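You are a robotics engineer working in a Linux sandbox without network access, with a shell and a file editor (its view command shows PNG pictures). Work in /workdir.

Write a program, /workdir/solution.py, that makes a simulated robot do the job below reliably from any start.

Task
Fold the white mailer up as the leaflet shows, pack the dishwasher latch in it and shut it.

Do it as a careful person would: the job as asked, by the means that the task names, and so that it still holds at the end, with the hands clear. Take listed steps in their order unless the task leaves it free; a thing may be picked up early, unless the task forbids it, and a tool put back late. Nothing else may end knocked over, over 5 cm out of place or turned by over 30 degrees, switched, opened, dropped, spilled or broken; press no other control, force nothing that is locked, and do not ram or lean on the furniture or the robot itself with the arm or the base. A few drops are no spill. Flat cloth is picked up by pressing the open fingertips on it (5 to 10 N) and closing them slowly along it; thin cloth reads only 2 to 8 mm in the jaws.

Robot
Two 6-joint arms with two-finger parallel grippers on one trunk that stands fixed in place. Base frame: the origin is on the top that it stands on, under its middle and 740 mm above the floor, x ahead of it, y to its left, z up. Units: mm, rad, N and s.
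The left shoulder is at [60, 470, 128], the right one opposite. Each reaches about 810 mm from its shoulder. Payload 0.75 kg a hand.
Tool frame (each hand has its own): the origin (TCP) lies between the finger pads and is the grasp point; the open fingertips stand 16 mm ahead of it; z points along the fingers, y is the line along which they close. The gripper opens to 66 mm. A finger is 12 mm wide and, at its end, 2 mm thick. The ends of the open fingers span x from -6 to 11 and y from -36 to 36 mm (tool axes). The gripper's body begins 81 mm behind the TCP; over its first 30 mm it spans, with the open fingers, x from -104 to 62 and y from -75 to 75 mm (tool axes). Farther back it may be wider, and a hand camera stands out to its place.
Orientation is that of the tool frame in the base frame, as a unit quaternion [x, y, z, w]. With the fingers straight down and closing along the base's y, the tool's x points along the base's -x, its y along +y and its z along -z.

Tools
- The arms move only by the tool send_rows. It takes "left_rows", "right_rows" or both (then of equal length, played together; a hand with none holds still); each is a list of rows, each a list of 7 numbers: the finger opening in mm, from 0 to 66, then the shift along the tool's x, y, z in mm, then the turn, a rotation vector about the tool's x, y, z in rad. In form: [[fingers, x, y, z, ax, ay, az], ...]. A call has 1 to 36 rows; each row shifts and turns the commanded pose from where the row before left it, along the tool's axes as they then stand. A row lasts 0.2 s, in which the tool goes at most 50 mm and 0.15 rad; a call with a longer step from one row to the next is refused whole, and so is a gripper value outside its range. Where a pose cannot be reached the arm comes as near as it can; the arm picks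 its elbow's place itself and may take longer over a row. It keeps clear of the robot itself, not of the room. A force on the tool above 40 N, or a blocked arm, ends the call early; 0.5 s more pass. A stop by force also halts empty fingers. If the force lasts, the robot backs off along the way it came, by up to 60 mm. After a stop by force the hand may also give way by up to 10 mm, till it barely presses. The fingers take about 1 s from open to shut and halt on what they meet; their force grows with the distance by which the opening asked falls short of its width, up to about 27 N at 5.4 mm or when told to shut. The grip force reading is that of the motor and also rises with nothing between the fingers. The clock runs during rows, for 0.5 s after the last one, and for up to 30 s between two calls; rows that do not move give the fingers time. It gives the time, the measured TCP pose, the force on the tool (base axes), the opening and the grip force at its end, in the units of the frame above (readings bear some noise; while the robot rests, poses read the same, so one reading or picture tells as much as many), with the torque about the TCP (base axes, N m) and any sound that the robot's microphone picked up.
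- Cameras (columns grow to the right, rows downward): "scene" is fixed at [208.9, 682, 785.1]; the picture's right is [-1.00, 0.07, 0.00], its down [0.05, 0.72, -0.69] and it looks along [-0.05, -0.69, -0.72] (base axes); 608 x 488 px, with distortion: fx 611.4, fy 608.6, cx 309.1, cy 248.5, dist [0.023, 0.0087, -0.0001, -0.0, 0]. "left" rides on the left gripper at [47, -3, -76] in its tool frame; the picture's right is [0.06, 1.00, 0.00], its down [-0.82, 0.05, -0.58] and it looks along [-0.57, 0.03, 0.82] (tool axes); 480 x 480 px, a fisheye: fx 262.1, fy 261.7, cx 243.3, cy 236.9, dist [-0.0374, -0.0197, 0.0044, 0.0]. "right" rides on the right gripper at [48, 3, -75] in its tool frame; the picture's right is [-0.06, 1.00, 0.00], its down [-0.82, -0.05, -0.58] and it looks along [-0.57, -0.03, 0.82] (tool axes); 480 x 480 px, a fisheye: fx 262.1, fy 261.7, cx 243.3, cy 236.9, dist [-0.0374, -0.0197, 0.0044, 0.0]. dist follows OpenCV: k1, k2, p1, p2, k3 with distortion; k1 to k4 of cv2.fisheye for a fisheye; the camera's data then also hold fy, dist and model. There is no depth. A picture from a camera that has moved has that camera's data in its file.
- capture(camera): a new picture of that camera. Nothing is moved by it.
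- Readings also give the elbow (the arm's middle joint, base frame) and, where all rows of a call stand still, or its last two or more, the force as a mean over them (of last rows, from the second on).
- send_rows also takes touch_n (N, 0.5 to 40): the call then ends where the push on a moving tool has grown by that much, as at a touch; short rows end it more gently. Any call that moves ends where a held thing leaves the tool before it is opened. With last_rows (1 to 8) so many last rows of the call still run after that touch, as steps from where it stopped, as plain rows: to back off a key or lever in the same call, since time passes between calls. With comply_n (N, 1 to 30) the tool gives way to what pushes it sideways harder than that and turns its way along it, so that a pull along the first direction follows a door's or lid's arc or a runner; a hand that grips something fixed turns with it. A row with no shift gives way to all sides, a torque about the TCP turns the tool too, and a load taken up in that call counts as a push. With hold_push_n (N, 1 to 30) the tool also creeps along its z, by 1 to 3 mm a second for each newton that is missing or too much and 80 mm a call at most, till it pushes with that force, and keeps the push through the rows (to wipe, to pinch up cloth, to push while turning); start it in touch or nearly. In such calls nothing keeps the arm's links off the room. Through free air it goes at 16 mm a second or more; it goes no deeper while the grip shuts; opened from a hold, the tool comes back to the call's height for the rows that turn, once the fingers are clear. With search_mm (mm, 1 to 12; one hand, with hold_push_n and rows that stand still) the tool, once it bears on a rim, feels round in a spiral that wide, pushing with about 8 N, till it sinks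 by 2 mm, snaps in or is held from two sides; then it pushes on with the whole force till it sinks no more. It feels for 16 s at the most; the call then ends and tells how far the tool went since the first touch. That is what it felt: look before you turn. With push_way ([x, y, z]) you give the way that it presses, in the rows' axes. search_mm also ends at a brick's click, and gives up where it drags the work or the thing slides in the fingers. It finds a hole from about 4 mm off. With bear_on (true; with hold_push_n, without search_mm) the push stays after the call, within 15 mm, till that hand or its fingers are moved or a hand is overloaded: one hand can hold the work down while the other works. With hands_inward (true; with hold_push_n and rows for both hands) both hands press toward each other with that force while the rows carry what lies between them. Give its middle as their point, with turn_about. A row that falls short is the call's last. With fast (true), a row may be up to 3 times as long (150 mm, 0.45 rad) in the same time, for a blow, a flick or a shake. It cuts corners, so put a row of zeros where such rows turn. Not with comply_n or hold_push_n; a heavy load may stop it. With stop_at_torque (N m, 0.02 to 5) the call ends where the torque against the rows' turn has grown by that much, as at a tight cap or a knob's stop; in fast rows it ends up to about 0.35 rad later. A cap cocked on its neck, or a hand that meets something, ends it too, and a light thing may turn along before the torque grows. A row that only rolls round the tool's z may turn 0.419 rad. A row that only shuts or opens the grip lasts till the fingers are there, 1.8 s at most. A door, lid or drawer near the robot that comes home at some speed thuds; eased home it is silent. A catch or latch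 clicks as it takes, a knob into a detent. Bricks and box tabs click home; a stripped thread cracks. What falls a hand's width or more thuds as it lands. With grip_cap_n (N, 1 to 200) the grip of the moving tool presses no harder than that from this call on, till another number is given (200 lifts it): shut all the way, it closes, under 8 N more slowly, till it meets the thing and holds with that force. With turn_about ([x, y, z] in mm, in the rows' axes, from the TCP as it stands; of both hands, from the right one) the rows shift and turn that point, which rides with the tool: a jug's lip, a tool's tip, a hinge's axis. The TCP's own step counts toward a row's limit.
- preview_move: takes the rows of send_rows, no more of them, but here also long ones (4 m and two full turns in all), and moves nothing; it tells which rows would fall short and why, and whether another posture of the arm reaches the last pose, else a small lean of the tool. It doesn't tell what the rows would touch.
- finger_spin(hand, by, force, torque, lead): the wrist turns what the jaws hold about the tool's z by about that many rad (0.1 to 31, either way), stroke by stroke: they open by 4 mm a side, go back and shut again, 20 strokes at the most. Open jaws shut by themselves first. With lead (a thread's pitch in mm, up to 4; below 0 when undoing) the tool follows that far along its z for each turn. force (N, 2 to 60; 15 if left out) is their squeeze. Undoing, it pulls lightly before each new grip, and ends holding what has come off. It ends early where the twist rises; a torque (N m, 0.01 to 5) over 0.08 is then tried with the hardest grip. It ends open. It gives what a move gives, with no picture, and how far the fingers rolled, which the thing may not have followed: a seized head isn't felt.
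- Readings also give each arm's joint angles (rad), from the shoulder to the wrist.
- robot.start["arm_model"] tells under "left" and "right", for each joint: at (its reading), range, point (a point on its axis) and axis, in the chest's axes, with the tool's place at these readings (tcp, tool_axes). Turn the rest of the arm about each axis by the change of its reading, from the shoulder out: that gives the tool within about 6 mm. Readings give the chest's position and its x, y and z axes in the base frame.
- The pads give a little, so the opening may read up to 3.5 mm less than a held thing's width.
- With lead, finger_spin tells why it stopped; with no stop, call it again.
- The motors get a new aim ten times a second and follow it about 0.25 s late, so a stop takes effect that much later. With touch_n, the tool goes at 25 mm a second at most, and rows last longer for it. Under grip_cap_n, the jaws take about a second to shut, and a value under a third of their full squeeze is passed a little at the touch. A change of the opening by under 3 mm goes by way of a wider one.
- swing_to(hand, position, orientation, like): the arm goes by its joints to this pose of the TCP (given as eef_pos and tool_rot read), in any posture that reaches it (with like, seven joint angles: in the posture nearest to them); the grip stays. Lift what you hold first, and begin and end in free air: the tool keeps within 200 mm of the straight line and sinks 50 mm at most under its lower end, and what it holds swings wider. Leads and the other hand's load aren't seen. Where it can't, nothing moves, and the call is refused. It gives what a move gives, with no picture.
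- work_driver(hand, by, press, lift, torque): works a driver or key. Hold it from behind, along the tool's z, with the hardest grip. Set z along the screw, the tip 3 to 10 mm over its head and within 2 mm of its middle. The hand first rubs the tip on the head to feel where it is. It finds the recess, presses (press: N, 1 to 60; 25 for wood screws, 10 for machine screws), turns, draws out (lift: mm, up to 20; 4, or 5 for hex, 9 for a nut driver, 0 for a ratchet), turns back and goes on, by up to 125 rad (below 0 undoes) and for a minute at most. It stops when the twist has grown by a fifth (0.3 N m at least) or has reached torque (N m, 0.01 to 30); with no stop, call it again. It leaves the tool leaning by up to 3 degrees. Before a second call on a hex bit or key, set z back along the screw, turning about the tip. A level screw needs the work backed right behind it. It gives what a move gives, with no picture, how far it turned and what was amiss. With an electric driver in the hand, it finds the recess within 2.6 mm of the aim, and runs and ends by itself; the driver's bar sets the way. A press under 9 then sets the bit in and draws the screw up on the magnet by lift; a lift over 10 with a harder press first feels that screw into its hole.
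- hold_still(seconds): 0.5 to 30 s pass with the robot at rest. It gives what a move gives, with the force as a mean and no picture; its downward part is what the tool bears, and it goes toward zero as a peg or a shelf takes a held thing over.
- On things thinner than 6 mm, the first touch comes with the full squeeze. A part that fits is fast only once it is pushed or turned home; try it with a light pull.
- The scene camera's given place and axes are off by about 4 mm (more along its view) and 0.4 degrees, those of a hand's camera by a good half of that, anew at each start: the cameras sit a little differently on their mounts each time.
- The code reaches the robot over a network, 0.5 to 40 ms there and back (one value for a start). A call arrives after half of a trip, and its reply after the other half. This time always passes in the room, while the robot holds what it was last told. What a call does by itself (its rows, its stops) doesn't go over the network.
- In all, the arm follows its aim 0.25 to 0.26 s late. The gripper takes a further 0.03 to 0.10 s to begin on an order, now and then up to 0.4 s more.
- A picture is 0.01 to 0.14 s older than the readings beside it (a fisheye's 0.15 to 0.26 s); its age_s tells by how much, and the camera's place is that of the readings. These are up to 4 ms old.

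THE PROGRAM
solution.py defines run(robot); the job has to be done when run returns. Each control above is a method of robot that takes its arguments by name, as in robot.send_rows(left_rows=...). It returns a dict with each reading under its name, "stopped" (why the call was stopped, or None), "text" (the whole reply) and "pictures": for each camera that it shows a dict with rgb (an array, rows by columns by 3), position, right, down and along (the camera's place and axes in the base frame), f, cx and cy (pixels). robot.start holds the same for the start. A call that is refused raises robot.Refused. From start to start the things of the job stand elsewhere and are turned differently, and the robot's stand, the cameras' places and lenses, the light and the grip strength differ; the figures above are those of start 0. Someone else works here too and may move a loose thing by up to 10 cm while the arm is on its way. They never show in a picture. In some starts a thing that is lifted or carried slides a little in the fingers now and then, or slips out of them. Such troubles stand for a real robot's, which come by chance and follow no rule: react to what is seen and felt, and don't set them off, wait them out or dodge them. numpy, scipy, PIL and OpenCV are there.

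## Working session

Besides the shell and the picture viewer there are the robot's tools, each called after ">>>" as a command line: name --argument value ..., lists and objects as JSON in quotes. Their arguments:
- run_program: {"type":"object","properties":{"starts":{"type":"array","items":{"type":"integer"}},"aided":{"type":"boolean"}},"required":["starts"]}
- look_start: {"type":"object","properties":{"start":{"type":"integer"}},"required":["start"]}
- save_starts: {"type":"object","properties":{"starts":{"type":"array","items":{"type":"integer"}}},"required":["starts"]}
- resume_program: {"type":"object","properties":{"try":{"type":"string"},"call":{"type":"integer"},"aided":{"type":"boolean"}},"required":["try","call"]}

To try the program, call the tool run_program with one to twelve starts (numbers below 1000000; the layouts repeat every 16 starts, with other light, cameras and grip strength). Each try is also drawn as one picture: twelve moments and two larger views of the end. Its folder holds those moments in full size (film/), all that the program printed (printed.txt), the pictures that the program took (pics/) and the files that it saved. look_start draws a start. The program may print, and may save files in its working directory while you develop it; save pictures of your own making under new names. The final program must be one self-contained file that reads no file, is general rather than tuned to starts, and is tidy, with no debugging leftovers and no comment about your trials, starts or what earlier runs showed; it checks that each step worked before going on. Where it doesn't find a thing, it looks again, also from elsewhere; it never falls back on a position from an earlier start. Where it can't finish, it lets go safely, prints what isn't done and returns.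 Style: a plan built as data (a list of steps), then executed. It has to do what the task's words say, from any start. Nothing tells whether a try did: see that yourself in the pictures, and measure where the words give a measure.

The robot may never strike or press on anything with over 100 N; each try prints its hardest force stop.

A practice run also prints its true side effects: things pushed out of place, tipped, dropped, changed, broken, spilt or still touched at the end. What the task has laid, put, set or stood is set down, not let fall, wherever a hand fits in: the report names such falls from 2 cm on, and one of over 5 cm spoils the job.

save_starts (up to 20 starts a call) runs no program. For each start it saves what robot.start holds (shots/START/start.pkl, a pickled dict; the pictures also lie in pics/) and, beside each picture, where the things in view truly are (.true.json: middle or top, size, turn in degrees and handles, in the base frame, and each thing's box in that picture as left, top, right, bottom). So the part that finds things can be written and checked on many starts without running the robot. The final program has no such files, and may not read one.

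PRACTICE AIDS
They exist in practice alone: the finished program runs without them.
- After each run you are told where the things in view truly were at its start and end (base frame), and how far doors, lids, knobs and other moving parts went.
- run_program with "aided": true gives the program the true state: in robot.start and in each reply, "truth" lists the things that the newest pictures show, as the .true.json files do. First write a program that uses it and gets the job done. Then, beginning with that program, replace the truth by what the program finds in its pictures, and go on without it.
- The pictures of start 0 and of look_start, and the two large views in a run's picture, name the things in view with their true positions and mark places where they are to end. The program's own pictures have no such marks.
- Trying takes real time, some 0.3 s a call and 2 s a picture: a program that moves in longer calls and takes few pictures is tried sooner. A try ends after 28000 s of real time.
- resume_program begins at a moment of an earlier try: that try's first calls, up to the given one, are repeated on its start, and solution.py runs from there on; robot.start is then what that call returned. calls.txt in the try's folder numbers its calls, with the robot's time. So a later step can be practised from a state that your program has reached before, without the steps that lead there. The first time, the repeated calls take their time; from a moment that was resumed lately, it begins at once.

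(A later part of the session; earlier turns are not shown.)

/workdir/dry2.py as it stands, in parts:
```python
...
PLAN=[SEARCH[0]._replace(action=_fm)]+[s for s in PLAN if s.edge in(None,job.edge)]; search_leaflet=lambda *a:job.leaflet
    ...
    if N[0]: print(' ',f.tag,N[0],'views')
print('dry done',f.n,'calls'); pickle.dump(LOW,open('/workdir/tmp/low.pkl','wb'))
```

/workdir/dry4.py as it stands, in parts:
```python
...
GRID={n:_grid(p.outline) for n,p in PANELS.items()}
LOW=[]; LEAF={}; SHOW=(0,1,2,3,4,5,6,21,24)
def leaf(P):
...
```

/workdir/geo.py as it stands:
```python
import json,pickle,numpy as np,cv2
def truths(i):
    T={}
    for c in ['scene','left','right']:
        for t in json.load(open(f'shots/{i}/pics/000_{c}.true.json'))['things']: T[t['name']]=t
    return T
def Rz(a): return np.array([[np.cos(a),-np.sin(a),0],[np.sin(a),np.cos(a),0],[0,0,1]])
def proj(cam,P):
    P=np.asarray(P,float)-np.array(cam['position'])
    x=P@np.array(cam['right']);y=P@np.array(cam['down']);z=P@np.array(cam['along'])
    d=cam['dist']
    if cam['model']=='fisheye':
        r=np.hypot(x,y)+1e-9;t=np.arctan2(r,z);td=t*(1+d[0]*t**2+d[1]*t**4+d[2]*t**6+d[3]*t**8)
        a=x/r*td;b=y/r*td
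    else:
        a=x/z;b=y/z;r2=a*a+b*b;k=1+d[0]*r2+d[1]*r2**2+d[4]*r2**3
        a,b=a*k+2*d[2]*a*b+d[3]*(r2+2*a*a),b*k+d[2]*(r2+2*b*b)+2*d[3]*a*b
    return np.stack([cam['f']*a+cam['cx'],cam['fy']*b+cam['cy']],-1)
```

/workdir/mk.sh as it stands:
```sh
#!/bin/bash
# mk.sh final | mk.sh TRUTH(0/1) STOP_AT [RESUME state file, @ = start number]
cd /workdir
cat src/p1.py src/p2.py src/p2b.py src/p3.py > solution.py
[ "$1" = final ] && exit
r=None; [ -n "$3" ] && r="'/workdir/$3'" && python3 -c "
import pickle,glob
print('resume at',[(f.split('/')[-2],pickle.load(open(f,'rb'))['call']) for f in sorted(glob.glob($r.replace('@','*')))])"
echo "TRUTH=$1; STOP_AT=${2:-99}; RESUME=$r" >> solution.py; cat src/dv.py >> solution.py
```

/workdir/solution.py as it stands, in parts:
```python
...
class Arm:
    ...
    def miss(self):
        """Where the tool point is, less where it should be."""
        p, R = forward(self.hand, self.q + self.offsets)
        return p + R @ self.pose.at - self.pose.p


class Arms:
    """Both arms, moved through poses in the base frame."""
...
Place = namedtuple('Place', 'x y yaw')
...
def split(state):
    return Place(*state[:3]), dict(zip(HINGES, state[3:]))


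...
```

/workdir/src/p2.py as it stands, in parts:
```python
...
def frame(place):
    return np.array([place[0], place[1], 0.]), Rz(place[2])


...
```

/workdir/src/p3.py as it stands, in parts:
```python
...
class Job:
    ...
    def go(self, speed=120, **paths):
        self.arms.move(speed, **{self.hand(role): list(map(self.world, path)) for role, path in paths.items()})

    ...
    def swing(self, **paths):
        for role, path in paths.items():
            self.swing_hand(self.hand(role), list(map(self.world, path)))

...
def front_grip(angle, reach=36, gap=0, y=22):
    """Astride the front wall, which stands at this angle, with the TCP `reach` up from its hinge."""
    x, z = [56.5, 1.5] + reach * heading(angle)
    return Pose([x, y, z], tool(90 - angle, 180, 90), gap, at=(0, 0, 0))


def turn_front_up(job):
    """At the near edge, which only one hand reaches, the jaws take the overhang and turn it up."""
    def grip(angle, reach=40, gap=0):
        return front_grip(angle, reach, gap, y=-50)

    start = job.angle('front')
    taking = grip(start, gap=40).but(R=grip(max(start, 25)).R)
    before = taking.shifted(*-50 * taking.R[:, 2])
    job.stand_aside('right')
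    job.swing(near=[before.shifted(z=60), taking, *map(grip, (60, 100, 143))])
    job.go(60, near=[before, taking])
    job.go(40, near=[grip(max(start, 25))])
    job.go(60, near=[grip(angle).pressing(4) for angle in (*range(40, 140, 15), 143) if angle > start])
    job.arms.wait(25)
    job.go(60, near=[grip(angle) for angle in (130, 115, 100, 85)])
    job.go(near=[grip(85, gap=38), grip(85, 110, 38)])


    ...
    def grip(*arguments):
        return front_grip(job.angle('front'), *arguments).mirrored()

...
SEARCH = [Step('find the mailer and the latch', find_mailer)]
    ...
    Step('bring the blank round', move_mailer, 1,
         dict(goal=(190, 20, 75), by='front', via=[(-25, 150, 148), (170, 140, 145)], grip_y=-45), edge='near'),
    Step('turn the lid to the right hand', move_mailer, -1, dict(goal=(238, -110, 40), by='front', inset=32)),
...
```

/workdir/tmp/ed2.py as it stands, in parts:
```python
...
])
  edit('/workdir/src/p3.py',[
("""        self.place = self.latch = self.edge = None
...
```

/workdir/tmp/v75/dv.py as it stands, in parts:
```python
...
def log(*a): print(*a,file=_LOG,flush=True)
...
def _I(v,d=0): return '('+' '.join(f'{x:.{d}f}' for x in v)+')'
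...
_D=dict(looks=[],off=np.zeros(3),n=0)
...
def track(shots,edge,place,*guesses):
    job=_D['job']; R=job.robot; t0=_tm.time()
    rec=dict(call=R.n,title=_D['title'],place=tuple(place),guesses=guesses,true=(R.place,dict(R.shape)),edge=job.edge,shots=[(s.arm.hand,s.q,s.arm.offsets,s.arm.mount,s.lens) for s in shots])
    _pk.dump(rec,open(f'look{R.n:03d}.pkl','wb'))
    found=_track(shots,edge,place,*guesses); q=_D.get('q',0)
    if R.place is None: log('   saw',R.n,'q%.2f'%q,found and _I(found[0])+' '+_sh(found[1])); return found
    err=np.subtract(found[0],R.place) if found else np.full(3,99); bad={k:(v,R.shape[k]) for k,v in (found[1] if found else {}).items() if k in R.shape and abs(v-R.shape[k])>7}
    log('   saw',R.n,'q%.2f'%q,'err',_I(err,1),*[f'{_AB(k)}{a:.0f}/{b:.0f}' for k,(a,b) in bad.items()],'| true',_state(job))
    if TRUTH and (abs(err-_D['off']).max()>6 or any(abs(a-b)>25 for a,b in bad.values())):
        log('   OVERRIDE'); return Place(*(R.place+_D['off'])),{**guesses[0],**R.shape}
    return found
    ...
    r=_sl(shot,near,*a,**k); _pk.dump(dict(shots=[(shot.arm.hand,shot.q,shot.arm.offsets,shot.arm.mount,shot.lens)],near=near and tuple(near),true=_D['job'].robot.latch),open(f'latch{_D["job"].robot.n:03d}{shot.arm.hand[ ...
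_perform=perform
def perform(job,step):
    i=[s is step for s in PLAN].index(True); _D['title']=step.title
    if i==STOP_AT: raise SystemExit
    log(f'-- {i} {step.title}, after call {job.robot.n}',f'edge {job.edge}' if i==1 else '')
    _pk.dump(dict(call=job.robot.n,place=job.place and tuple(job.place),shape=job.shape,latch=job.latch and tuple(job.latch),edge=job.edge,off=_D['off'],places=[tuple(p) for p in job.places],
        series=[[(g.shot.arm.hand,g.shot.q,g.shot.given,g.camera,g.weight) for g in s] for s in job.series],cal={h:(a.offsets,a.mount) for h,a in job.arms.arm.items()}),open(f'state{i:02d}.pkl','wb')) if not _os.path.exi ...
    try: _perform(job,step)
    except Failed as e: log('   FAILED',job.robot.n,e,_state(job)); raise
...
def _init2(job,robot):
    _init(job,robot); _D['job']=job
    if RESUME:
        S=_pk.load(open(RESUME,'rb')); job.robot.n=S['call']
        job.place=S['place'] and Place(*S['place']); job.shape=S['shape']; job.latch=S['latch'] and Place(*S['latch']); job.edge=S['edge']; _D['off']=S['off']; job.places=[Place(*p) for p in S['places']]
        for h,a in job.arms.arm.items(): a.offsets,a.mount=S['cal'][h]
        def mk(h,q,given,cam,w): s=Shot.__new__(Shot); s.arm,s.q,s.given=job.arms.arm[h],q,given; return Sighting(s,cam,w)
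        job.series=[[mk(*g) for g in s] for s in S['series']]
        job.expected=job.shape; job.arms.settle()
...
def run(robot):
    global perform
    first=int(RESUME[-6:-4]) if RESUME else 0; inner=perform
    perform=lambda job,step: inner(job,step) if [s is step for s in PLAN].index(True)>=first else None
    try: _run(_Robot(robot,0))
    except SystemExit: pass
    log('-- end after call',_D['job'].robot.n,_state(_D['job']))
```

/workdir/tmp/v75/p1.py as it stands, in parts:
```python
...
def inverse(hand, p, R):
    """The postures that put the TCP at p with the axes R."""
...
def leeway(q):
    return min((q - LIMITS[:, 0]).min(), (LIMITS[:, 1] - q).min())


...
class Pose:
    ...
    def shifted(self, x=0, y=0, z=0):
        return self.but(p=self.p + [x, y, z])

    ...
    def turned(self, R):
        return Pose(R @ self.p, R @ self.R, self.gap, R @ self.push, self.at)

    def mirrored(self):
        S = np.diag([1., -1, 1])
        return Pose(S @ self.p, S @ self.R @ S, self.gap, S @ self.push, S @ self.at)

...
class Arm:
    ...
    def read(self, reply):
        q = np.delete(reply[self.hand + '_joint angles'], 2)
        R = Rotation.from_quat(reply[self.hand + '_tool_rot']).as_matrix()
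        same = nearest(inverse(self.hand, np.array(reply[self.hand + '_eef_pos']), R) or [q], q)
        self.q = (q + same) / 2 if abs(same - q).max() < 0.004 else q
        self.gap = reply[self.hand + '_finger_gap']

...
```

```bash
cd /workdir && cat src/p2.py; (time python3 dry4.py 4 -85) 2>&1 | tail -60
```

```text
# ---------------------------------------------------------------- the mailer
# Its frame has the origin under the middle of the base, x toward the front wall and z up.
# A name's + or - tells the side (y). A shape maps panel names to hinge angles.

CARD = 3
Panel = namedtuple('Panel', 'parent hinge axis outline')
Place = namedtuple('Place', 'x y yaw')


def blank():
    panels = {}

    def add(name, parent, hinge, axis, outline):
        panels[name] = Panel(parent, np.array([*hinge, CARD / 2]), np.array([*axis, 0.]), np.array(outline, float))

    def both(half):
        return half + [(x, -y) for x, y in half[::-1]]

    notch = [tuple([107, 0] + 10.3 * heading(180 - a)) for a in (15, 40, 65, 90)]
    add('base', None, (0, 0), (0, 1), both([(56.5, 90), (56.5, 93.4), (-56.5, 93.4), (-56.5, 90)]))
    add('front', 'base', (56.5, 0), (0, -1), both(notch + [(107, 90), (56.5, 90)]))
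    add('back', 'base', (-56.5, 0), (0, 1), both([(-56.5, 90), (-107.7, 90), (-107.7, 82)]))
    add('lid', 'back', (-107.7, 0), (0, 1), both([(-107.7, 82), (-218, 82), (-218, 76.5)]))
    add('tuck', 'lid', (-218, 0), (0, 1),
        both([(-218, 76.5), (-245, 76.5), (-253.5, 73.5), (-259.5, 67.5), (-262, 59)]))
    ear = [(59.5, 90), (104, 90), (103, 116), (88.5, 141), (62.5, 141), (59.5, 138)]
    tabs = [(53.5, 151.1), (51, 198.5), (40, 198.5), (39, 201.5), (20, 201.5), (19, 198.5)]
    for s, side in ((1, '+'), (-1, '-')):
        for name, parent, hinge, outline in (
                ('front ear', 'front', 90, ear),
                ('back ear', 'back', 90, [(-x, y) for x, y in ear[::-1]]),
                ('outer', 'base', 93.4, [(-57, 93.4), (57, 93.4), (57, 144.4), (-57, 144.4)]),
                ('top', 'outer' + side, 144.4, [(-54, 144.4), (54, 144.4), (54, 151.1), (-54, 151.1)]),
                ('inner', 'top' + side, 151.1, tabs + [(-x, y) for x, y in tabs[::-1]]),
                ('wing', 'lid', 82, [(-209.5, 82), (-109.5, 82), (-112, 90), (-118, 98), (-129, 107.5),
                                     (-156, 123), (-196, 123)])):
            add(name + side, parent, (0, s * hinge), (s, 0), [(x, s * y) for x, y in outline][::s])
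    return panels


PANELS = blank()
SLOTS = [np.array([(a * 18, b * 83.5), (a * 41, b * 83.5), (a * 41, b * 87.8), (a * 18, b * 87.8)])[::-a * b]
         for a in (1, -1) for b in (1, -1)]


def along(outline, step):
    """Points on a closed outline at most `step` apart, and the edge's direction at each."""
    points, directions = [], []
    for a, b in zip(outline, np.roll(outline, -1, 0)):
        length = np.linalg.norm(b - a)
        count = int(np.ceil(length / step))
        points += [a + (b - a) * k / count for k in range(count)]
        directions += [(b - a) / length] * count
    return np.array(points), np.array(directions)


def flat_edges():
    """Points on the free edges of the flat blank's upper face, with their outward normals."""
    points, normals = [], []
    for outline, step in [(panel.outline, 4) for panel in PANELS.values()] + [(slot, 2) for slot in SLOTS]:
        for p, t in zip(*along(outline, step)):
            p, n = p + 0.3 * step * t, np.array([t[1], -t[0]])
            if step == 2 or all(cv2.pointPolygonTest(np.float32(panel.outline), tuple(p + 0.5 * n), False) < 0
                                for panel in PANELS.values()):
                points.append([*p, CARD])
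                normals.append([*n, 0])
    return np.array(points), np.array(normals)


EDGE_POINTS, EDGE_NORMALS = flat_edges()
RIMS = {name: np.pad(along(panel.outline, 25)[0], ((0, 0), (0, 1))) + [0, 0, CARD / 2]
        for name, panel in PANELS.items()}


def frame(place):
    return np.array([place[0], place[1], 0.]), Rz(place[2])


def panel_frames(place, shape):
    frames = {None: frame(place)}
    for name, panel in PANELS.items():
        origin, axes = frames[panel.parent]
        R = rot(panel.axis * np.radians(shape.get(name, 0)))
        frames[name] = origin + axes @ (panel.hinge - R @ panel.hinge), axes @ R
    return frames


def mailer_points(place, shape):
    frames = panel_frames(place, shape)
    return np.vstack([rim @ frames[name][1].T + frames[name][0] for name, rim in RIMS.items()])


def mailer_faces(place, shape, eye):
    """The outline of each panel's face that is turned to the eye."""
    frames = panel_frames(place, shape)
    faces = []
    for name, rim in RIMS.items():
        origin, axes = frames[name]
        points = rim @ axes.T + origin
        faces.append(points + axes[:, 2] * CARD / 2 * np.sign((eye - points[0]) @ axes[:, 2]))
    return faces


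# ---------------------------------------------------------------- pictures

WORKTOP, BETWEEN_ARMS = ((-60, 480), (-480, 480)), ((-60, 480), (-320, 400))
LATCH, LATCH_HEIGHT = np.array([(35, 20), (-35, 20), (-35, -20), (35, -20.)]), 24
LEAFLET_DEPTH, LEAFLET_WIDTH, LEAFLET_HEIGHT = 96.5, 210, 265  # depth and width from its middle
OPEN_FINGERS = [[(0, 205), (130, 175), (178, 168), (178, 225), (118, 400), (100, 415), (240, 440), (240, 480), (0, 480)],
                [(480, 205), (350, 175), (312, 168), (312, 225), (368, 400), (385, 415), (240, 440), (240, 480), (480, 480)]]


def sample(image, pixels):
    pixels = np.float32(pixels)
    return cv2.remap(image, pixels[..., 0], pixels[..., 1], cv2.INTER_LINEAR)


class Shot:
    """A picture from a hand's camera, with its pixels sorted into card, wood and dark."""

    def __init__(self, arm, picture):
        self.arm, self.q, self.lens = arm, arm.q.copy(), picture
        p, R = forward(arm.hand, arm.q)
        axes = np.stack([picture['right'], picture['down'], picture['along']], 1)
        self.given = R.T @ (picture['position'] - p), R.T @ Rotation.from_matrix(axes).as_matrix()
        red, green, self.blue = cv2.split(cv2.GaussianBlur(np.float32(picture['rgb']), (0, 0), 0.7))
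        free = np.zeros(red.shape, np.uint8)
        cv2.circle(free, (int(picture['cx']), int(picture['cy'])), 262, 1, -1)
        cv2.fillPoly(free, np.int32(OPEN_FINGERS), 0)
        self.free = np.float32(free)
        warmth = np.log((red + 10) / (self.blue + 10))
        woody = (free > 0) & (warmth > 0.5) & (red > 80) & (green > 0.5 * red)
        warm = np.median(warmth[woody]) if woody.any() else 0.9
        pale = (free > 0) & (warmth < 0.4 * warm)
        self.light = green / (np.percentile(green[pale], 95) if pale.any() else 255)
        lit = self.free * np.clip((self.light - 0.3) / 0.08, 0, 1)
        self.wood = np.clip((warmth / warm - 0.6) / 0.2 + 0.5, 0, 1) * self.free * (red > 55) * (green > 0.5 * red)
        self.card = lit * (1 - self.wood)
        self.dark = (self.free - lit) * (1 - self.wood)

    def camera(self, offsets=None, mount=None):
        """Place and axes of the camera, by the arm's calibration or a trial one."""
        if offsets is None:
            offsets, mount = self.arm.offsets, self.arm.mount
        p, R = forward(self.arm.hand, self.q + offsets)
        return p + R @ (self.given[0] + mount[:3]), R @ rot(mount[3:]) @ self.given[1]

    def project(self, points, camera):
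        x, y, z = np.moveaxis((points - camera[0]) @ camera[1], -1, 0)
        r = np.hypot(x, y) + 1e-9
        angle = np.minimum(np.arctan2(r, z), 1.4)
        k = angle * np.polyval([*self.lens['dist'][3::-1], 1], angle ** 2) / r
        return np.stack([self.lens['f'] * x * k + self.lens['cx'], self.lens['fy'] * y * k + self.lens['cy']], -1)

    def from_above(self, image, xs, ys, z=0):
        """The image laid on a level grid; rows run along x."""
        x, y = np.meshgrid(xs, ys, indexing='ij')
        return sample(image, self.project(np.stack([x, y, np.full(x.shape, z)], -1), self.camera()))

    def covered(self, place, shape):
        """The pixels that the mailer covers."""
        camera, mask = self.camera(), np.zeros(self.free.shape, np.uint8)
        for face in mailer_faces(place, shape, camera[0]):
            cv2.fillPoly(mask, [np.int32(self.project(face, camera) * 16)], 1, shift=4)
        return mask

    def ground(self):
        """x and y of the point at table height that each pixel looks at."""
        v, u = np.indices(self.free.shape)
        a, b = (u - self.lens['cx']) / self.lens['f'], (v - self.lens['cy']) / self.lens['fy']
        r = np.hypot(a, b) + 1e-9
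        angles = np.linspace(0, 1.4, 100)
        angle = np.interp(r, angles * np.polyval([*self.lens['dist'][3::-1], 1], angles ** 2), angles)
        p, R = self.camera()
        rays = np.stack([a / r * np.sin(angle), b / r * np.sin(angle), np.cos(angle)], -1) @ R.T
        reach = p[2] / np.maximum(-rays[..., 2], 1e-3)
        return p[0] + rays[..., 0] * reach, p[1] + rays[..., 1] * reach


def search(shot, evidence, outlines, cell, z, yaws, zone=WORKTOP):
    """Where in the zone the outlines best have evidence inside and none round them: (share, place)."""
    xs, ys = (np.arange(low, high, cell) for low, high in zone)
    half = int(max(np.linalg.norm(outline, axis=1).max() for outline in outlines) / cell) + 5
    grid = shot.from_above(evidence, *(np.pad(v, half, 'reflect', reflect_type='odd') for v in (xs, ys)), z)
    best = (-1, None)
    for yaw in yaws:
        inside = np.zeros((2 * half + 1,) * 2, np.uint8)
        for outline in outlines:
            cv2.fillPoly(inside, [np.int32(((outline @ Rz(yaw)[:2, :2].T)[:, ::-1] / cell + half) * 16)], 1, shift=4)
        kernel = np.ones((7, 7), np.uint8)
        band, ring = inside - 0.8 * cv2.erode(inside, kernel), cv2.dilate(inside, kernel) - inside
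        template = np.float32(band / band.sum() - ring / ring.sum()) / 2
        _, share, _, (j, i) = cv2.minMaxLoc(cv2.matchTemplate(grid, template, cv2.TM_CCORR))
        if share > best[0]:
            best = share, Place(xs[i], ys[j], yaw)
    return best


def search_blank(shot):
    return search(shot, shot.card - shot.wood, [panel.outline for panel in PANELS.values()], 6., CARD,
                  range(-90, 270, 5))


def search_latch(shot, near=None, within=110, ignored=0):
    """The latch's dark body, anywhere on the table or, more finely, near a place."""
    evidence = shot.free * (2 * (1 - shot.wood) * (1 - ignored) * np.clip((0.7 - shot.light) / 0.1, 0, 1) - 1)
    if near is None:
        return search(shot, evidence, [LATCH], 3., LATCH_HEIGHT / 2, range(-135, 45, 10), BETWEEN_ARMS)
    return search(shot, evidence, [LATCH], 1.5, LATCH_HEIGHT, range(-135, 45, 3),
                  [(v - within, v + within) for v in near[:2]])


def leaflet_face(y, height):
    """A point on the printed face of the leaflet's stand, in its own frame; below height 0, on the table before it."""
    return [-LEAFLET_DEPTH * (1 - height / LEAFLET_HEIGHT) if height > 0 else height - LEAFLET_DEPTH, y, max(height, 0)]


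def leaflet_points(place):
    origin, axes = frame(place)
    face = [leaflet_face(y, height) for y in np.linspace(-1, 1, 15) * LEAFLET_WIDTH
            for height in np.linspace(0, LEAFLET_HEIGHT, 10)]
    return face @ axes.T + origin


def search_leaflet(shots, hidden, margin):
    """The leaflet's stand, where its foot and lower corners have paper within and table without; or None."""
    sides = [[leaflet_face(y, inward) for y in range(-200, 201, 50)]
             + [leaflet_face(s * (LEAFLET_WIDTH - inward), height) for s in (1, -1) for height in (15, 30, 45)]
             for inward in (margin, -margin)]
    origins = np.pad(np.mgrid[350:650:margin, -300:300:margin].reshape(2, -1).T, ((0, 0), (0, 1)))[:, None]
    yaws = np.arange(-40, 41, margin / 3)
    shares = np.zeros((len(yaws), len(origins)))
    for share, yaw in zip(shares, yaws):
        within, without = (origins + side @ Rz(yaw).T for side in sides)
        share[:] = np.max([sample(shot.card * (1 - mask), shot.project(within, shot.camera()))
                           * sample(shot.wood, shot.project(without, shot.camera()))
                           for shot, mask in zip(shots, hidden)], 0).mean(1)
    i, j = np.nonzero(shares > shares.max() - 0.03)
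    return Place(*origins[j, 0, :2].mean(0), yaws[i].mean()) if shares.max() > 0.6 else None


def table_edge(shots, near):
    """x of the table's far edge, or of the near one behind the shoulders; None if it is not seen."""
    xs, ys = -np.arange(30., 220) if near else np.arange(180., 520), np.arange(-400., 300, 10)
    ends = []
    for shot in shots:
        wood, free = (shot.from_above(image, xs, ys) for image in (shot.wood, shot.free))
        wood = cv2.blur(wood, (1, 15))
        fall = (wood[:-16] - wood[16:]) * (cv2.erode(free, np.ones((31, 1)))[8:-8] > 0.9)
        beyond = np.cumsum(wood[::-1], 0)[::-1][16:]
        ends += [xs[8 + i] for j, i in enumerate(fall.argmax(0)) if fall[i, j] > 0.7 and beyond[i, j] < 20]
    ends = np.array(ends)
    agreeing = max((ends[abs(ends - end) < 5] for end in ends), key=len, default=[])
    return np.median(agreeing) if len(agreeing) >= 20 else None


Sighting = namedtuple('Sighting', 'shot camera weight')


def sight_blank(shot, guesses):
    """The camera's pose in the flat blank's frame, fitted to the blank's edges; None if they are not seen."""
    brightness = np.log(shot.blue + 25)
    clear = shot.free - cv2.dilate(cv2.morphologyEx(shot.dark, cv2.MORPH_OPEN, np.ones((13, 13))), np.ones((5, 5)))
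    nudges = np.diag([0.1] * 3 + [0.001] * 3)
    damping = np.diag([1 / 6] * 3 + [25] * 3) ** 2

    def moved(camera, step):
        return rot(step[3:]) @ camera[0] + step[:3], rot(step[3:]) @ camera[1]

    def refine(camera, reaches):
        for reach in reaches:
            pixels = shot.project(EDGE_POINTS, camera)
            t = shot.project(EDGE_POINTS + np.cross(EDGE_NORMALS, [0, 0, 0.5]), camera) - pixels
            normal = np.stack([-t[:, 1], t[:, 0]], 1) / (np.linalg.norm(t, axis=1)[:, None] + 1e-9)
            normal *= np.sign((normal * (shot.project(EDGE_POINTS + EDGE_NORMALS / 2, camera) - pixels)).sum(1))[:, None]
            spacing = 0.5 if reach < 6 else 1
            offsets = np.arange(-reach - 1, reach + 1.01, spacing)
            line = pixels[:, None] + normal[:, None] * offsets[:, None]
            profile = sample(brightness if reach > 3 else shot.blue, line)
            fall = (profile[:, :-2] - profile[:, 2:]) / (2 * spacing) * (sample(clear, line[:, 1:-1]) > 0.9)
            if reach <= 3:
                fall /= profile.mean(1)[:, None] + 25
            liking = np.minimum(fall, 0.25) * np.exp(-0.5 * (offsets[1:-1] / reach) ** 2) + 0.05 * fall
            k = np.clip(liking.argmax(1), 1, fall.shape[1] - 2)
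            before, peak, after = (fall[np.arange(len(k)), k + d] for d in (-1, 0, 1))
            edge = offsets[k + 1] + spacing * np.clip((before - after) / 2 / np.minimum(before - 2 * peak + after, -1e-6), -1, 1)
            visible = sample(clear, pixels[None])[0] > 0.9
            found = visible & (peak > 0.06)
            J = np.stack([((shot.project(EDGE_POINTS, moved(camera, d)) - pixels) * normal).sum(1) / d.sum()
                          for d in nudges], 1)
            step = np.zeros(6)
            for n in range(6):
                weight = found / (1 + ((edge - J @ step) / (0.3 * reach * 0.8 ** n + 0.2)) ** 2) ** 1.5
                information = J.T @ (J * weight[:, None]) + damping
                step = np.linalg.solve(information, J.T @ (weight * edge))
            camera = moved(camera, step)
        return (found & (abs(edge - J @ step) < 1)).sum(), visible.sum(), camera, information

    p, R = shot.camera()
    starts = []
    for origin, axes in map(frame, guesses):
        camera = axes.T @ (p - origin), axes.T @ R
        starts += [moved(camera, np.array([0, 0, z, a, b, 0])) for z, a, b in
                   ((0, 0, 0), (0, 0.05, 0), (0, -0.05, 0), (0, 0, 0.05), (0, 0, -0.05), (12, 0, 0), (-12, 0, 0))]
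    rough = max((refine(camera, (24, 16, 10, 6, 4, 4)) for camera in starts), key=lambda fit: fit[0])
    hits, visible, camera, information = refine(rough[2], (4, 3, 2, 2))
    if hits < max(100, 0.55 * visible):
        return None
    spread = 16 * np.linalg.inv(information) + np.diag([0.5] * 3 + [0.002] * 3) ** 2
    return Sighting(shot, camera, np.linalg.cholesky(np.linalg.inv(spread)).T)


def calibrate(arms, series, places):
    """Set the arms' offsets so that each series of sightings agrees on where the blank lay.

    Gives those places and the misfit of each sighting.
    """
    prior = np.tile([0.025] * 6 + [2.5] * 3 + [0.004] * 3, 2)

    def misfits(x):
        rows = []
        for sightings, (origin, axes) in zip(series, map(frame, x[24:].reshape(-1, 3))):
            for shot, (p, R), weight in sightings:
                own = x[:12] if shot.arm.hand == 'left' else x[12:24]
                eye, eye_axes = shot.camera(own[:6], own[6:])
                turn = axes.T @ eye_axes @ R.T
                rows.append(weight @ np.r_[axes.T @ (eye - origin) - turn @ p, cv2.Rodrigues(turn)[0].ravel()])
        return np.array(rows)

    start = np.concatenate([np.r_[arms[hand].offsets, arms[hand].mount] for hand in SIDE] + places)
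    x = least_squares(lambda x: np.r_[misfits(x).ravel(), x[:24] / prior], start, loss='soft_l1', f_scale=2,
                      x_scale=np.r_[prior, [5, 5, 1] * len(places)], max_nfev=12).x
    for hand, own in zip(SIDE, (x[:12], x[12:24])):
        arms[hand].offsets, arms[hand].mount = own[:6], own[6:]
    return [Place(*place) for place in x[24:].reshape(-1, 3)], np.linalg.norm(misfits(x), axis=1)
<string>:1207: RuntimeWarning: divide by zero encountered in scalar divide
<string>:168: RuntimeWarning: invalid value encountered in matmul
<string>:172: RuntimeWarning: invalid value encountered in matmul
  0 _fm 14 views
  4 turn_front_up SWING l 71: l pole @255 -29
  4 turn_front_up rows 74: l table rail -33
  4 turn_front_up rows 75: l table rail -21
FAIL 6 move_mailer the right hand cannot reach
FAIL 7 fold_back the right hand cannot reach
FAIL 8 move_mailer the right hand cannot reach
FAIL 9 fold_ears the left hand cannot reach
FAIL 10 crease_side the right hand cannot reach
FAIL 11 roll_side_over the left wrist is at its limit
FAIL 14 fold_ears the right hand cannot reach
FAIL 18 fold_wing the right hand cannot reach
FAIL 20 fold_wing the left hand cannot reach
  21 pack_latch SWING r 246: r base finger-1_0 1
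  21 pack_latch rows 259: l base finger1_0 2; l front finger1_7 2
FAIL 22 crease_lid the right hand cannot reach
0 _fm                  card 7                                                 
1 carry_leaflet        swingr 15 card 7 rowsl -8 rowsr -6                     
2 slide_to_edge                                                               
3 put_latch_aside                                                             
4 turn_front_up                                                               
5 move_mailer                                                                 
6 move_mailer                                                                 
7 fold_back                                                                   
8 move_mailer                                                                 
9 fold_ears                                                                   
11 roll_side_over                                                             
12 lock_tabs                                                                  
13 move_mailer                                                                
14 fold_ears                                                                  
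15 crease_side                                                                
16 roll_side_over                                                             
17 lock_tabs                                                                  
18 fold_wing                                                                  
19 move_mailer                                                                
20 fold_wing                                                                  
21 pack_latch                                                                 
22 crease_lid                                                                 
23 shut_lid                                                                   
24 carry_leaflet       rowsl -8 rowsr -8                                      

real	0m7.527s
user	0m7.636s
sys	0m0.084s
```

```bash
cd /workdir && cat > t27.py <<'E'
import numpy as np
exec(''.join(open(f'/workdir/src/{f}.py').read() for f in('p1','p2','p3')))
def ok(hand,place,gy,side):
    out=[]
    for r in (110,36):
        p=front_grip(85,r,0,gy); p=p if side>0 else p.mirrored(); o,a=frame(place); p=p.turned(a).shifted(*o)
        s=inverse(hand,p.tcp,p.R); out.append(max([leeway(q) for q in s],default=-1))
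    return min(out)
for yaw in (75,65,55,45,40):
    print('yaw',yaw)
    for y in (20,-10,-40,-70,-100):
        print('  y',y,' | '.join(f'x{x}: L {ok("left",(x,y,yaw),-45,1):.2f}/{ok("left",(x,y,yaw),45,1):.2f} R {ok("right",(x,y,yaw),22,-1):.2f}' for x in (150,190,230)))
E
python3 t27.py; sed -n 1200,1210p <(cat src/p1.py src/p2.py src/p3.py); python3 - <<'E'
from geo import truths
for i in (4,9,10,12):
    T=truths(i); print(i,{k:(v.get('centre'),v.get('yaw'),v.get('size')) for k,v in T.items() if 'mailer' not in k or k=='white mailer'})
E
```

```text
yaw 75
  y 20 x150: L 0.81/1.00 R -1.00 | x190: L 0.72/0.90 R -1.00 | x230: L 0.64/0.80 R -1.00
  y -10 x150: L 0.79/0.92 R 0.45 | x190: L 0.75/0.90 R 0.38 | x230: L 0.68/0.83 R 0.23
  y -40 x150: L 0.71/0.84 R 0.56 | x190: L 0.66/0.81 R 0.52 | x230: L 0.60/0.78 R 0.46
  y -70 x150: L 0.61/0.75 R 0.66 | x190: L 0.57/0.73 R 0.62 | x230: L 0.50/0.69 R 0.57
  y -100 x150: L 0.51/0.66 R 0.75 | x190: L 0.46/0.63 R 0.71 | x230: L 0.39/0.60 R 0.66
yaw 65
  y 20 x150: L 0.62/0.78 R 0.24 | x190: L 0.53/0.67 R -1.00 | x230: L 0.46/0.58 R -1.00
  y -10 x150: L 0.65/0.80 R 0.47 | x190: L 0.57/0.70 R 0.41 | x230: L 0.50/0.61 R 0.28
  y -40 x150: L 0.66/0.82 R 0.58 | x190: L 0.60/0.73 R 0.53 | x230: L 0.53/0.64 R 0.47
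  y -70 x150: L 0.56/0.75 R 0.68 | x190: L 0.51/0.72 R 0.63 | x230: L 0.44/0.67 R 0.58
  y -100 x150: L 0.45/0.66 R 0.76 | x190: L 0.39/0.63 R 0.72 | x230: L 0.30/0.59 R 0.67
yaw 55
  y 20 x150: L 0.43/0.56 R 0.33 | x190: L 0.36/0.45 R -1.00 | x230: L 0.29/0.36 R -1.00
  y -10 x150: L 0.46/0.58 R 0.50 | x190: L 0.39/0.49 R 0.45 | x230: L 0.32/0.40 R 0.34
  y -40 x150: L 0.49/0.60 R 0.60 | x190: L 0.42/0.51 R 0.56 | x230: L 0.36/0.43 R 0.49
  y -70 x150: L 0.51/0.62 R 0.70 | x190: L 0.45/0.54 R 0.65 | x230: L 0.37/0.46 R 0.59
  y -100 x150: L 0.38/0.64 R 0.78 | x190: L 0.30/0.56 R 0.74 | x230: L -1.00/0.49 R 0.68
yaw 45
  y 20 x150: L 0.26/0.34 R 0.41 | x190: L 0.19/0.24 R 0.30 | x230: L 0.12/0.15 R -1.00
  y -10 x150: L 0.29/0.37 R 0.53 | x190: L 0.22/0.28 R 0.48 | x230: L 0.16/0.19 R 0.40
  y -40 x150: L 0.32/0.39 R 0.63 | x190: L 0.25/0.31 R 0.58 | x230: L 0.19/0.23 R 0.52
  y -70 x150: L 0.35/0.41 R 0.72 | x190: L 0.28/0.33 R 0.68 | x230: L 0.23/0.26 R 0.62
  y -100 x150: L 0.29/0.43 R 0.81 | x190: L -1.00/0.36 R 0.76 | x230: L -1.00/0.29 R 0.70
yaw 40
  y 20 x150: L 0.18/0.23 R 0.44 | x190: L 0.11/0.14 R 0.34 | x230: L 0.04/0.05 R -1.00
  y -10 x150: L 0.21/0.26 R 0.55 | x190: L 0.14/0.17 R 0.50 | x230: L 0.08/0.09 R 0.43
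  y -40 x150: L 0.24/0.29 R 0.65 | x190: L 0.17/0.20 R 0.60 | x230: L 0.11/0.13 R 0.54
  y -70 x150: L 0.26/0.31 R 0.74 | x190: L 0.20/0.23 R 0.69 | x230: L -1.00/0.16 R 0.63
  y -100 x150: L -1.00/0.33 R 0.82 | x190: L -1.00/0.26 R 0.77 | x230: L -1.00/0.19 R 0.71
    ears = [('front', 1, 157, [75, 80, 85, 95, 110], [32, 32, 34, 36, 42]),
            ('back', -1, 150, [95, 65, 58, 45, 42], [42, 38, 36, 34, 38])]
    hold_base(job)
    for wall, sign, farthest, azimuths, tilts in ears:
        def against(turn, force=0):
            c, s = heading(turn)
            out = np.array([sign * c, s, 0])
            lean = 17 / np.tan(np.radians(job.angle(wall)))
            return Pose([sign * (56.5 + lean - 38 * s), 90 + 38 * c, 17] + 5 * out,
                        tool(np.interp(turn, turns, tilts), np.interp(turn, turns, azimuths) - 180, 180), 0, -force * out)

4 {'white mailer': ([128.0, 219.0, 2.0], -125.0, [186.0, 113.0, 3.0]), 'dishwasher latch': ([124.0, -192.0, 12.0], 49.0, [93.0, 40.0, 24.0])}
9 {'white mailer': ([239.0, -42.0, 2.0], 101.0, [186.0, 113.0, 3.0]), 'dishwasher latch': ([283.0, 200.0, 12.0], 150.0, [93.0, 40.0, 24.0])}
10 {'white mailer': ([192.0, -127.0, 2.0], 83.0, [186.0, 113.0, 3.0]), 'dishwasher latch': ([75.0, 308.0, 12.0], 117.0, [93.0, 40.0, 24.0])}
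12 {'white mailer': ([130.0, -202.0, 2.0], 102.0, [186.0, 113.0, 3.0]), 'dishwasher latch': ([60.0, 148.0, 12.0], 100.0, [93.0, 40.0, 24.0])}
```

View /workdir/shots/4/pics/000_scene.png

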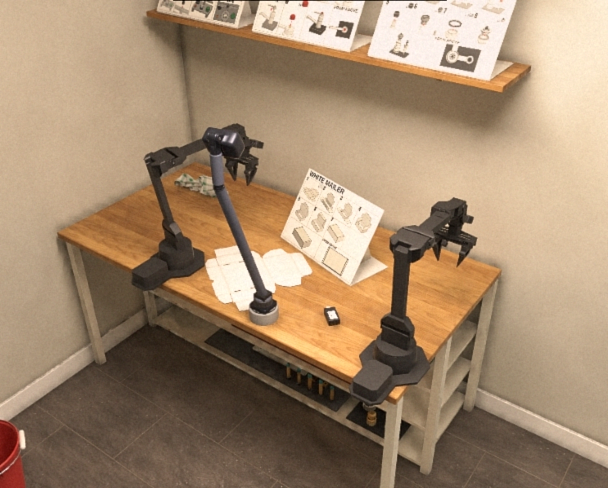

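```bash
cd /workdir && sed -n 1,25p tmp/ed2.py | cut -c1-160 | head -20; cat > tmp/ed.py <<'E'
def edit(path,pairs):
    s=open(path).read()
    for old,new in pairs:
        if isinstance(old,tuple):
            a=s.index(old[0]); b=s.index(old[1],a); s=s[:a]+new+s[b:]
        else:
            assert s.count(old)==1,(s.count(old),old); s=s.replace(old,new)
    open(path,'w').write(s)
E
python3 - <<'E'
import sys; sys.path.insert(0,'/workdir/tmp')
from ed import edit
edit('/workdir/src/p3.py',[
("""    job.swing(near=[before.shifted(z=60), taking, *map(grip, (60, 100, 143))])
    job.go(60, near=[before, taking])
""","""    job.swing(near=[grip(70, 130, 40), before, taking, *map(grip, (60, 100, 143))])
    job.go(near=[before.shifted(z=60)])
    job.go(60, near=[before, taking])
"""),
("dict(goal=(190, 20, 75), by='front', via=[(-25, 150, 148), (170, 140, 145)], grip_y=-45)","dict(goal=(225, -45, 62), by='front', via=[(-25, 150, 148), (170, 140, 145), (230, 90, 90)], grip_y=-45)"),
])
E
sed -i 's/SHOW=(0,1,2,3,4,5,6,21,24)/SHOW=range(30)/' dry4.py; python3 dry4.py 4 -85 2>&1 | cut -c1-200
```

```text
def edit(p,pairs):
    s=open(p).read()
    for a,b in pairs:
        if isinstance(a,tuple):
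            i=s.index(a[0]); j=s.index(a[1],i) if a[1] else len(s); s=s[:i]+b+s[j:]
        else:
            assert s.count(a)==1,(s.count(a),a); s=s.replace(a,b)
    open(p,'w').write(s)
if __name__=='__main__':
  edit('/workdir/src/p2b.py',[
("    def __init__(self, shot, edge):","    def __init__(self, shot, far_edge):"),
("(x < edge - 4)","(x < far_edge - 4)"),
(("def track(",None),'''def track(shots, far_edge, place, expected, before):
    """The mailer's place and shape, near the one expected or the one before; None if it is not seen."""
    views = [Silhouette(shot, far_edge) for shot in shots]
    expected, before = (np.array([*place, *(shape.get(name, 0) for name in HINGES)]) for shape in (expected, before))
    folding = abs(expected - before) > 0.01

    def settle(starts, loose):
        spread = np.where(loose, 25, np.where(abs(before) > 15, 6, 2.5))
  0 _fm 14 views
  4 turn_front_up rows 74: l table rail -33
  4 turn_front_up rows 75: l table rail -21
  10 crease_side rows 179: r limit 5 4
  10 crease_side rows 180: r limit 5 3
  21 pack_latch rows 365: l lid rail 13
  21 pack_latch rows 366: l base finger1_0 2; l front finger1_7 2; l lid rail 10; l wing- block 14
0 _fm                  card 7                                                 
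1 carry_leaflet        swingr 15 card 7 rowsl -8 rowsr -6                     
2 slide_to_edge                                                               
3 put_latch_aside                                                             
4 turn_front_up                                                               
5 move_mailer                                                                 
6 move_mailer                                                                 
7 fold_back                                                                   
8 move_mailer                                                                 
9 fold_ears                                                                   
10 crease_side                                                                
11 roll_side_over                                                             
12 lock_tabs                                                                  
13 move_mailer                                                                
14 fold_ears                                                                  
15 crease_side                                                                
16 roll_side_over                                                             
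17 lock_tabs                                                                  
18 fold_wing                                                                  
19 move_mailer                                                                
20 fold_wing                                                                  
21 pack_latch                                                                 
22 crease_lid                                                                 
23 shut_lid                                                                   
24 carry_leaflet       rowsl -8 rowsr -8                                      
```

```bash
cd /workdir && cat replay.py; ls runs/ | grep -E "start(4|20|36|52|84)$"; ls runs/075_start84 runs/075_start84/pics; cat runs/075_start84/printed.txt; head -40 runs/075_start84/calls.txt | cut -c1-150
```

```text
"""replay.py RUNDIR: rerun a final-build try on its recorded pictures (fake kinematics); dumps each look"""
import sys,pickle,glob,json,os,numpy as np
from PIL import Image
D=sys.argv[1]; exec(open(D+'/solution.py').read())
S=pickle.load(open('/workdir/shots/12/start.pkl','rb')); MOUNT={}
for h in SIDE:
    c=S['pictures'][h]; R=Rotation.from_quat(S[h+'_tool_rot']).as_matrix(); A=np.stack([c['right'],c['down'],c['along']],1)
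    MOUNT[h]=R.T@(np.array(c['position'])-S[h+'_eef_pos']),R.T@Rotation.from_matrix(A).as_matrix()
FILES=[f for f in sorted(glob.glob(D+'/pics/*.json')) if not os.path.basename(f).startswith('000')]
class Fake:
    class Refused(Exception): pass
    def __init__(s): s.start=S; s.r=dict(S,text='',heard='click' ,stopped=None); s.q={h:np.delete(S[h+'_joint angles'],2) for h in SIDE}; s.cmd={h:forward(h,s.q[h]) for h in SIDE}
    def set(s,h,near=None):
        sol=inverse(h,*s.cmd[h])
        if not sol: return
        q=nearest(sol,s.q[h] if near is None else near); q=q+slack(h,q)[0]; s.q[h]=q; p,R=forward(h,q)
        s.r[h+'_eef_pos']=p.tolist(); s.r[h+'_tool_rot']=Rotation.from_matrix(R).as_quat().tolist(); s.r[h+'_joint angles']=np.insert(q,2,0).tolist()
    def send_rows(s,**kw):
        for h in SIDE:
            for r in kw.get(h+'_rows',[]):
                p,R=s.cmd[h]; s.cmd[h]=(p+R@r[1:4],R@rot(r[4:])); s.set(h); s.r[h+'_finger_gap']=r[0]
        return dict(s.r)
    def swing_to(s,hand,position,orientation,like):
        s.cmd[hand]=(np.array(position),Rotation.from_quat(orientation).as_matrix()); s.set(hand,np.delete(like,2)); return dict(s.r)
    def hold_still(s,seconds): return dict(s.r)
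def shots(job,*hands):
    out=[]
    for h in hands:
        f=FILES.pop(0); assert h in os.path.basename(f),(h,f); c=json.load(open(f)); c['rgb']=np.array(Image.open(f[:-4]+'png').convert('RGB')); c['position']=np.array(c['position'])
        R=Rotation.from_matrix(np.stack([c['right'],c['down'],c['along']],1)).as_matrix()@MOUNT[h][1].T; arm=job.arms.arm[h]
        q=nearest(inverse(h,c['position']-R@MOUNT[h][0],R),arm.q)
        if abs(q-arm.q).max()>.06: print('  differs',f[-14:],np.round(q-arm.q,2))
        arm.q=q; out.append(Shot(arm,c)); LAST[0]=os.path.basename(f)[:3]
    return out
LAST=['']; Job.shots=shots; require_latch_held=lambda job:None
Job.hold_down=lambda job,role,pose,force=25: job.go(**{role:[pose]})
_track=track; _lik=likeness; Q=[0]
def likeness(*a): Q[0]=_lik(*a); return Q[0]
def track(shots,edge,place,*g):
    pickle.dump(dict(place=tuple(place),guesses=g,edge=edge,shots=[(s.arm.hand,s.q,s.arm.offsets,s.arm.mount,s.lens) for s in shots]),open(f'{D}/look{LAST[0]}.pkl','wb'))
    r=_track(shots,edge,place,*g); print(LAST[0],'q%.2f'%Q[0],r and (np.round(r[0],1),{k:round(v) for k,v in r[1].items() if abs(v)>2}),flush=True); return r
_p=perform
def perform(job,step): print('--',step.title,*[np.degrees(a.offsets).round(1) for a in job.arms.arm.values()]*(step.action is fold_front)); _p(job,step)
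_lt=lock_tabs
def _l(job): job.shape=job.expected=job.folded(ROLLED); job.look()
PLAN[:]=[s._replace(action=_l) if s.action is lock_tabs else s for s in PLAN]
run(Fake())
063_start4
065_start4
075_start84
runs/075_start84:
calls.txt
film
film.png
pics
printed.txt
solution.py

runs/075_start84/pics:
000_left.json
000_left.png
000_right.json
000_right.png
000_scene.json
000_scene.png
004_left.json
004_left.png
005_right.json
005_right.png
010_left.json
010_left.png
014_left.json
014_left.png
017_left.json
017_left.png
021_left.json
021_left.png
024_left.json
024_left.png
028_left.json
028_left.png
031_left.json
031_left.png
035_left.json
035_left.png
038_left.json
038_left.png
042_left.json
042_left.png
047_right.json
047_right.png
052_right.json
052_right.png
057_right.json
057_right.png
062_right.json
062_right.png
068_right.json
068_right.png
072_right.json
072_right.png
075_right.json
075_right.png
080_left.json
080_left.png
081_right.json
081_right.png
091_left.json
091_left.png
092_right.json
092_right.png
097_left.json
097_left.png
101_left.json
101_left.png
104_left.json
104_left.png
108_left.json
108_left.png
111_left.json
111_left.png
115_left.json
115_left.png
118_left.json
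118_left.png
122_left.json
122_left.png
125_left.json
125_left.png
129_left.json
129_left.png
133_right.json
133_right.png
138_right.json
138_right.png
143_right.json
143_right.png
147_right.json
147_right.png
153_right.json
153_right.png
156_right.json
156_right.png
160_right.json
160_right.png
164_left.json
164_left.png
165_right.json
165_right.png
175_left.json
175_left.png
176_right.json
176_right.png
181_left.json
181_left.png
184_left.json
184_left.png
187_left.json
187_left.png
191_left.json
191_left.png
194_left.json
194_left.png
197_left.json
197_left.png
201_left.json
201_left.png
204_left.json
204_left.png
207_left.json
207_left.png
210_left.json
210_left.png
215_right.json
215_right.png
219_right.json
219_right.png
224_right.json
224_right.png
228_right.json
228_right.png
234_right.json
234_right.png
237_right.json
237_right.png
240_right.json
240_right.png
245_left.json
245_left.png
246_right.json
246_right.png
Trying to find the mailer and the latch: swing_to was refused: it found no way there; nothing moved.
Trying to find the mailer and the latch: swing_to was refused: it found no way there; nothing moved.
Trying to find the mailer and the latch: swing_to was refused: it found no way there; nothing moved.
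Not done: find the mailer and the latch; put the latch aside; slide the blank to the edge of the table; refine the calibration; fold the front wall up; turn the lid to the right hand; fold the back wall up; turn the left side to the hands; fold the left ears in; crease the left wall; roll the left wall over; lock the left wall; turn the right side to the hands; fold the right ears in; crease the right wall; roll the right wall over; lock the right wall; fold the right wing in; turn the left side to the hands; fold the left wing in; pack the latch; crease the lid; shut the lid
1 1.6 s swing_to
2 3.1 s swing_to
3 4.2 s hold_still
4 4.2 s capture
5 4.2 s capture
6 6.6 s swing_to
7 8.1 s swing_to
8 9.1 s hold_still
9 9.1 s capture
10 11.0 s swing_to
11 12.0 s hold_still
12 12.0 s capture
13 15.8 s swing_to
14 16.8 s hold_still
15 16.8 s capture
16 18.5 s swing_to
17 19.6 s hold_still
18 19.6 s capture
19 21.2 s swing_to
20 22.2 s hold_still
21 22.2 s capture
22 26.9 s swing_to
23 27.9 s hold_still
24 27.9 s capture
25 29.6 s swing_to
26 30.6 s hold_still
27 30.6 s capture
28 32.2 s swing_to
29 33.3 s hold_still
30 33.3 s capture
31 35.8 s swing_to
32 36.9 s hold_still
33 36.9 s capture
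34 38.8 s swing_to
35 39.8 s hold_still
36 39.8 s capture
37 42.1 s swing_to
38 44.2 s swing_to
39 45.2 s hold_still
40 45.2 s capture
```

```bash
cd /workdir && python3 - <<'E'
import sys; sys.path.insert(0,'/workdir/tmp')
from ed import edit
edit('/workdir/src/dv.py',[
("true=(R.place,dict(R.shape)),edge=job.edge,","true=(R.place,dict(R.shape)),edge=edge,"),
("    i=[s is step for s in PLAN].index(True); _D['title']=step.title","    i=_no(step); _D['title']=step.title"),
("f'edge {job.edge}' if i==1 else '')","f'edge {job.edge} {job.edge_x} leaflet {job.leaflet}' if i<5 else '')"),
("edge=job.edge,off=_D['off']","edge=job.edge,edge_x=job.edge_x,leaflet=job.leaflet and tuple(job.leaflet),home=job.leaflet_home and tuple(job.leaflet_home),off=_D['off']"),
("job.edge=S['edge'];","job.edge=S['edge']; job.edge_x=S['edge_x']; job.leaflet=S['leaflet'] and Place(*S['leaflet']); job.leaflet_home=S['home'] and Place(*S['home']);"),
("if [s is step for s in PLAN].index(True)>=first","if _no(step)>=first"),
("_perform=perform\n","""_no=lambda step:[s is step for s in SEARCH+PLAN].index(True)
_sle=search_leaflet
def search_leaflet(shots,hidden,margin):
    r=_sle(shots,hidden,margin); _pk.dump(dict(shots=[(s.arm.hand,s.q,s.arm.offsets,s.arm.mount,s.lens) for s in shots],hidden=hidden),open(f'leaf{_D["job"].robot.n:03d}.pkl','wb')); log('   leaflet',_D['job'].robot.n,r and _I(r,1)); return r
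_mv=Arms.move
def _mv2(arms,speed=120,**paths):
    _mv(arms,speed,**paths)
    if 'leaflet' in _D.get('title',''): log('     mv',arms.robot.n,*[h[0]+_I(arms.arm[h].miss())+f'g{arms.arm[h].gap:.1f}' for h in paths])
Arms.move=_mv2
_perform=perform
"""),
])
E
./mk.sh 0 7; python3 -c "
exec(open('solution.py').read().split('# ======== DEV')[0])
for i,s in enumerate(SEARCH+PLAN): print(i,s.title,s.edge)" | head -12; (python3 dry2.py 9 366; python3 dry2.py 10 313;  python3 dry2.py 12 269) 2>&1 | cut -c1-170 | tail -40
```

```text
0 find the mailer and the latch None
1 move the leaflet farther off near
2 put the latch aside far
3 slide the blank to the edge of the table None
4 put the latch aside near
5 refine the calibration far
6 fold the front wall up far
7 fold the front wall up near
8 bring the blank round near
9 turn the lid to the right hand None
10 fold the back wall up None
11 turn the left side to the hands None
  0 _fm 19 views
  3 refine_calibration 10 views
  4 fold_front rows 74: r table finger1_4 -6
  9 crease_side rows 163: r limit 5 4
  9 crease_side rows 164: r limit 5 3
  20 pack_latch rows 349: l lid rail 13
  20 pack_latch rows 350: l base finger1_0 2; l front finger1_7 2; l lid rail 10; l wing- block 14
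dry done 385 calls
  0 _fm 19 views
  3 refine_calibration 9 views
  4 fold_front rows 83: r table finger1_4 -6
  9 crease_side rows 172: r limit 5 4
  9 crease_side rows 173: r limit 5 3
  20 pack_latch rows 358: l lid rail 13
  20 pack_latch rows 359: l base finger1_0 2; l front finger1_7 2; l lid rail 10; l wing- block 14
dry done 394 calls
  0 _fm 18 views
  3 refine_calibration 9 views
  4 fold_front rows 68: l pole @90 13
  4 fold_front rows 69: l pole @75 10
  4 fold_front rows 71: r table finger1_4 -5
  4 fold_front rows 75: l pole @90 15
  9 crease_side rows 160: r limit 5 4
  9 crease_side rows 161: r limit 5 3
  20 pack_latch rows 347: l lid rail 13
  20 pack_latch rows 348: l base finger1_0 2; l front finger1_7 2; l lid rail 10; l wing- block 14
dry done 383 calls
```

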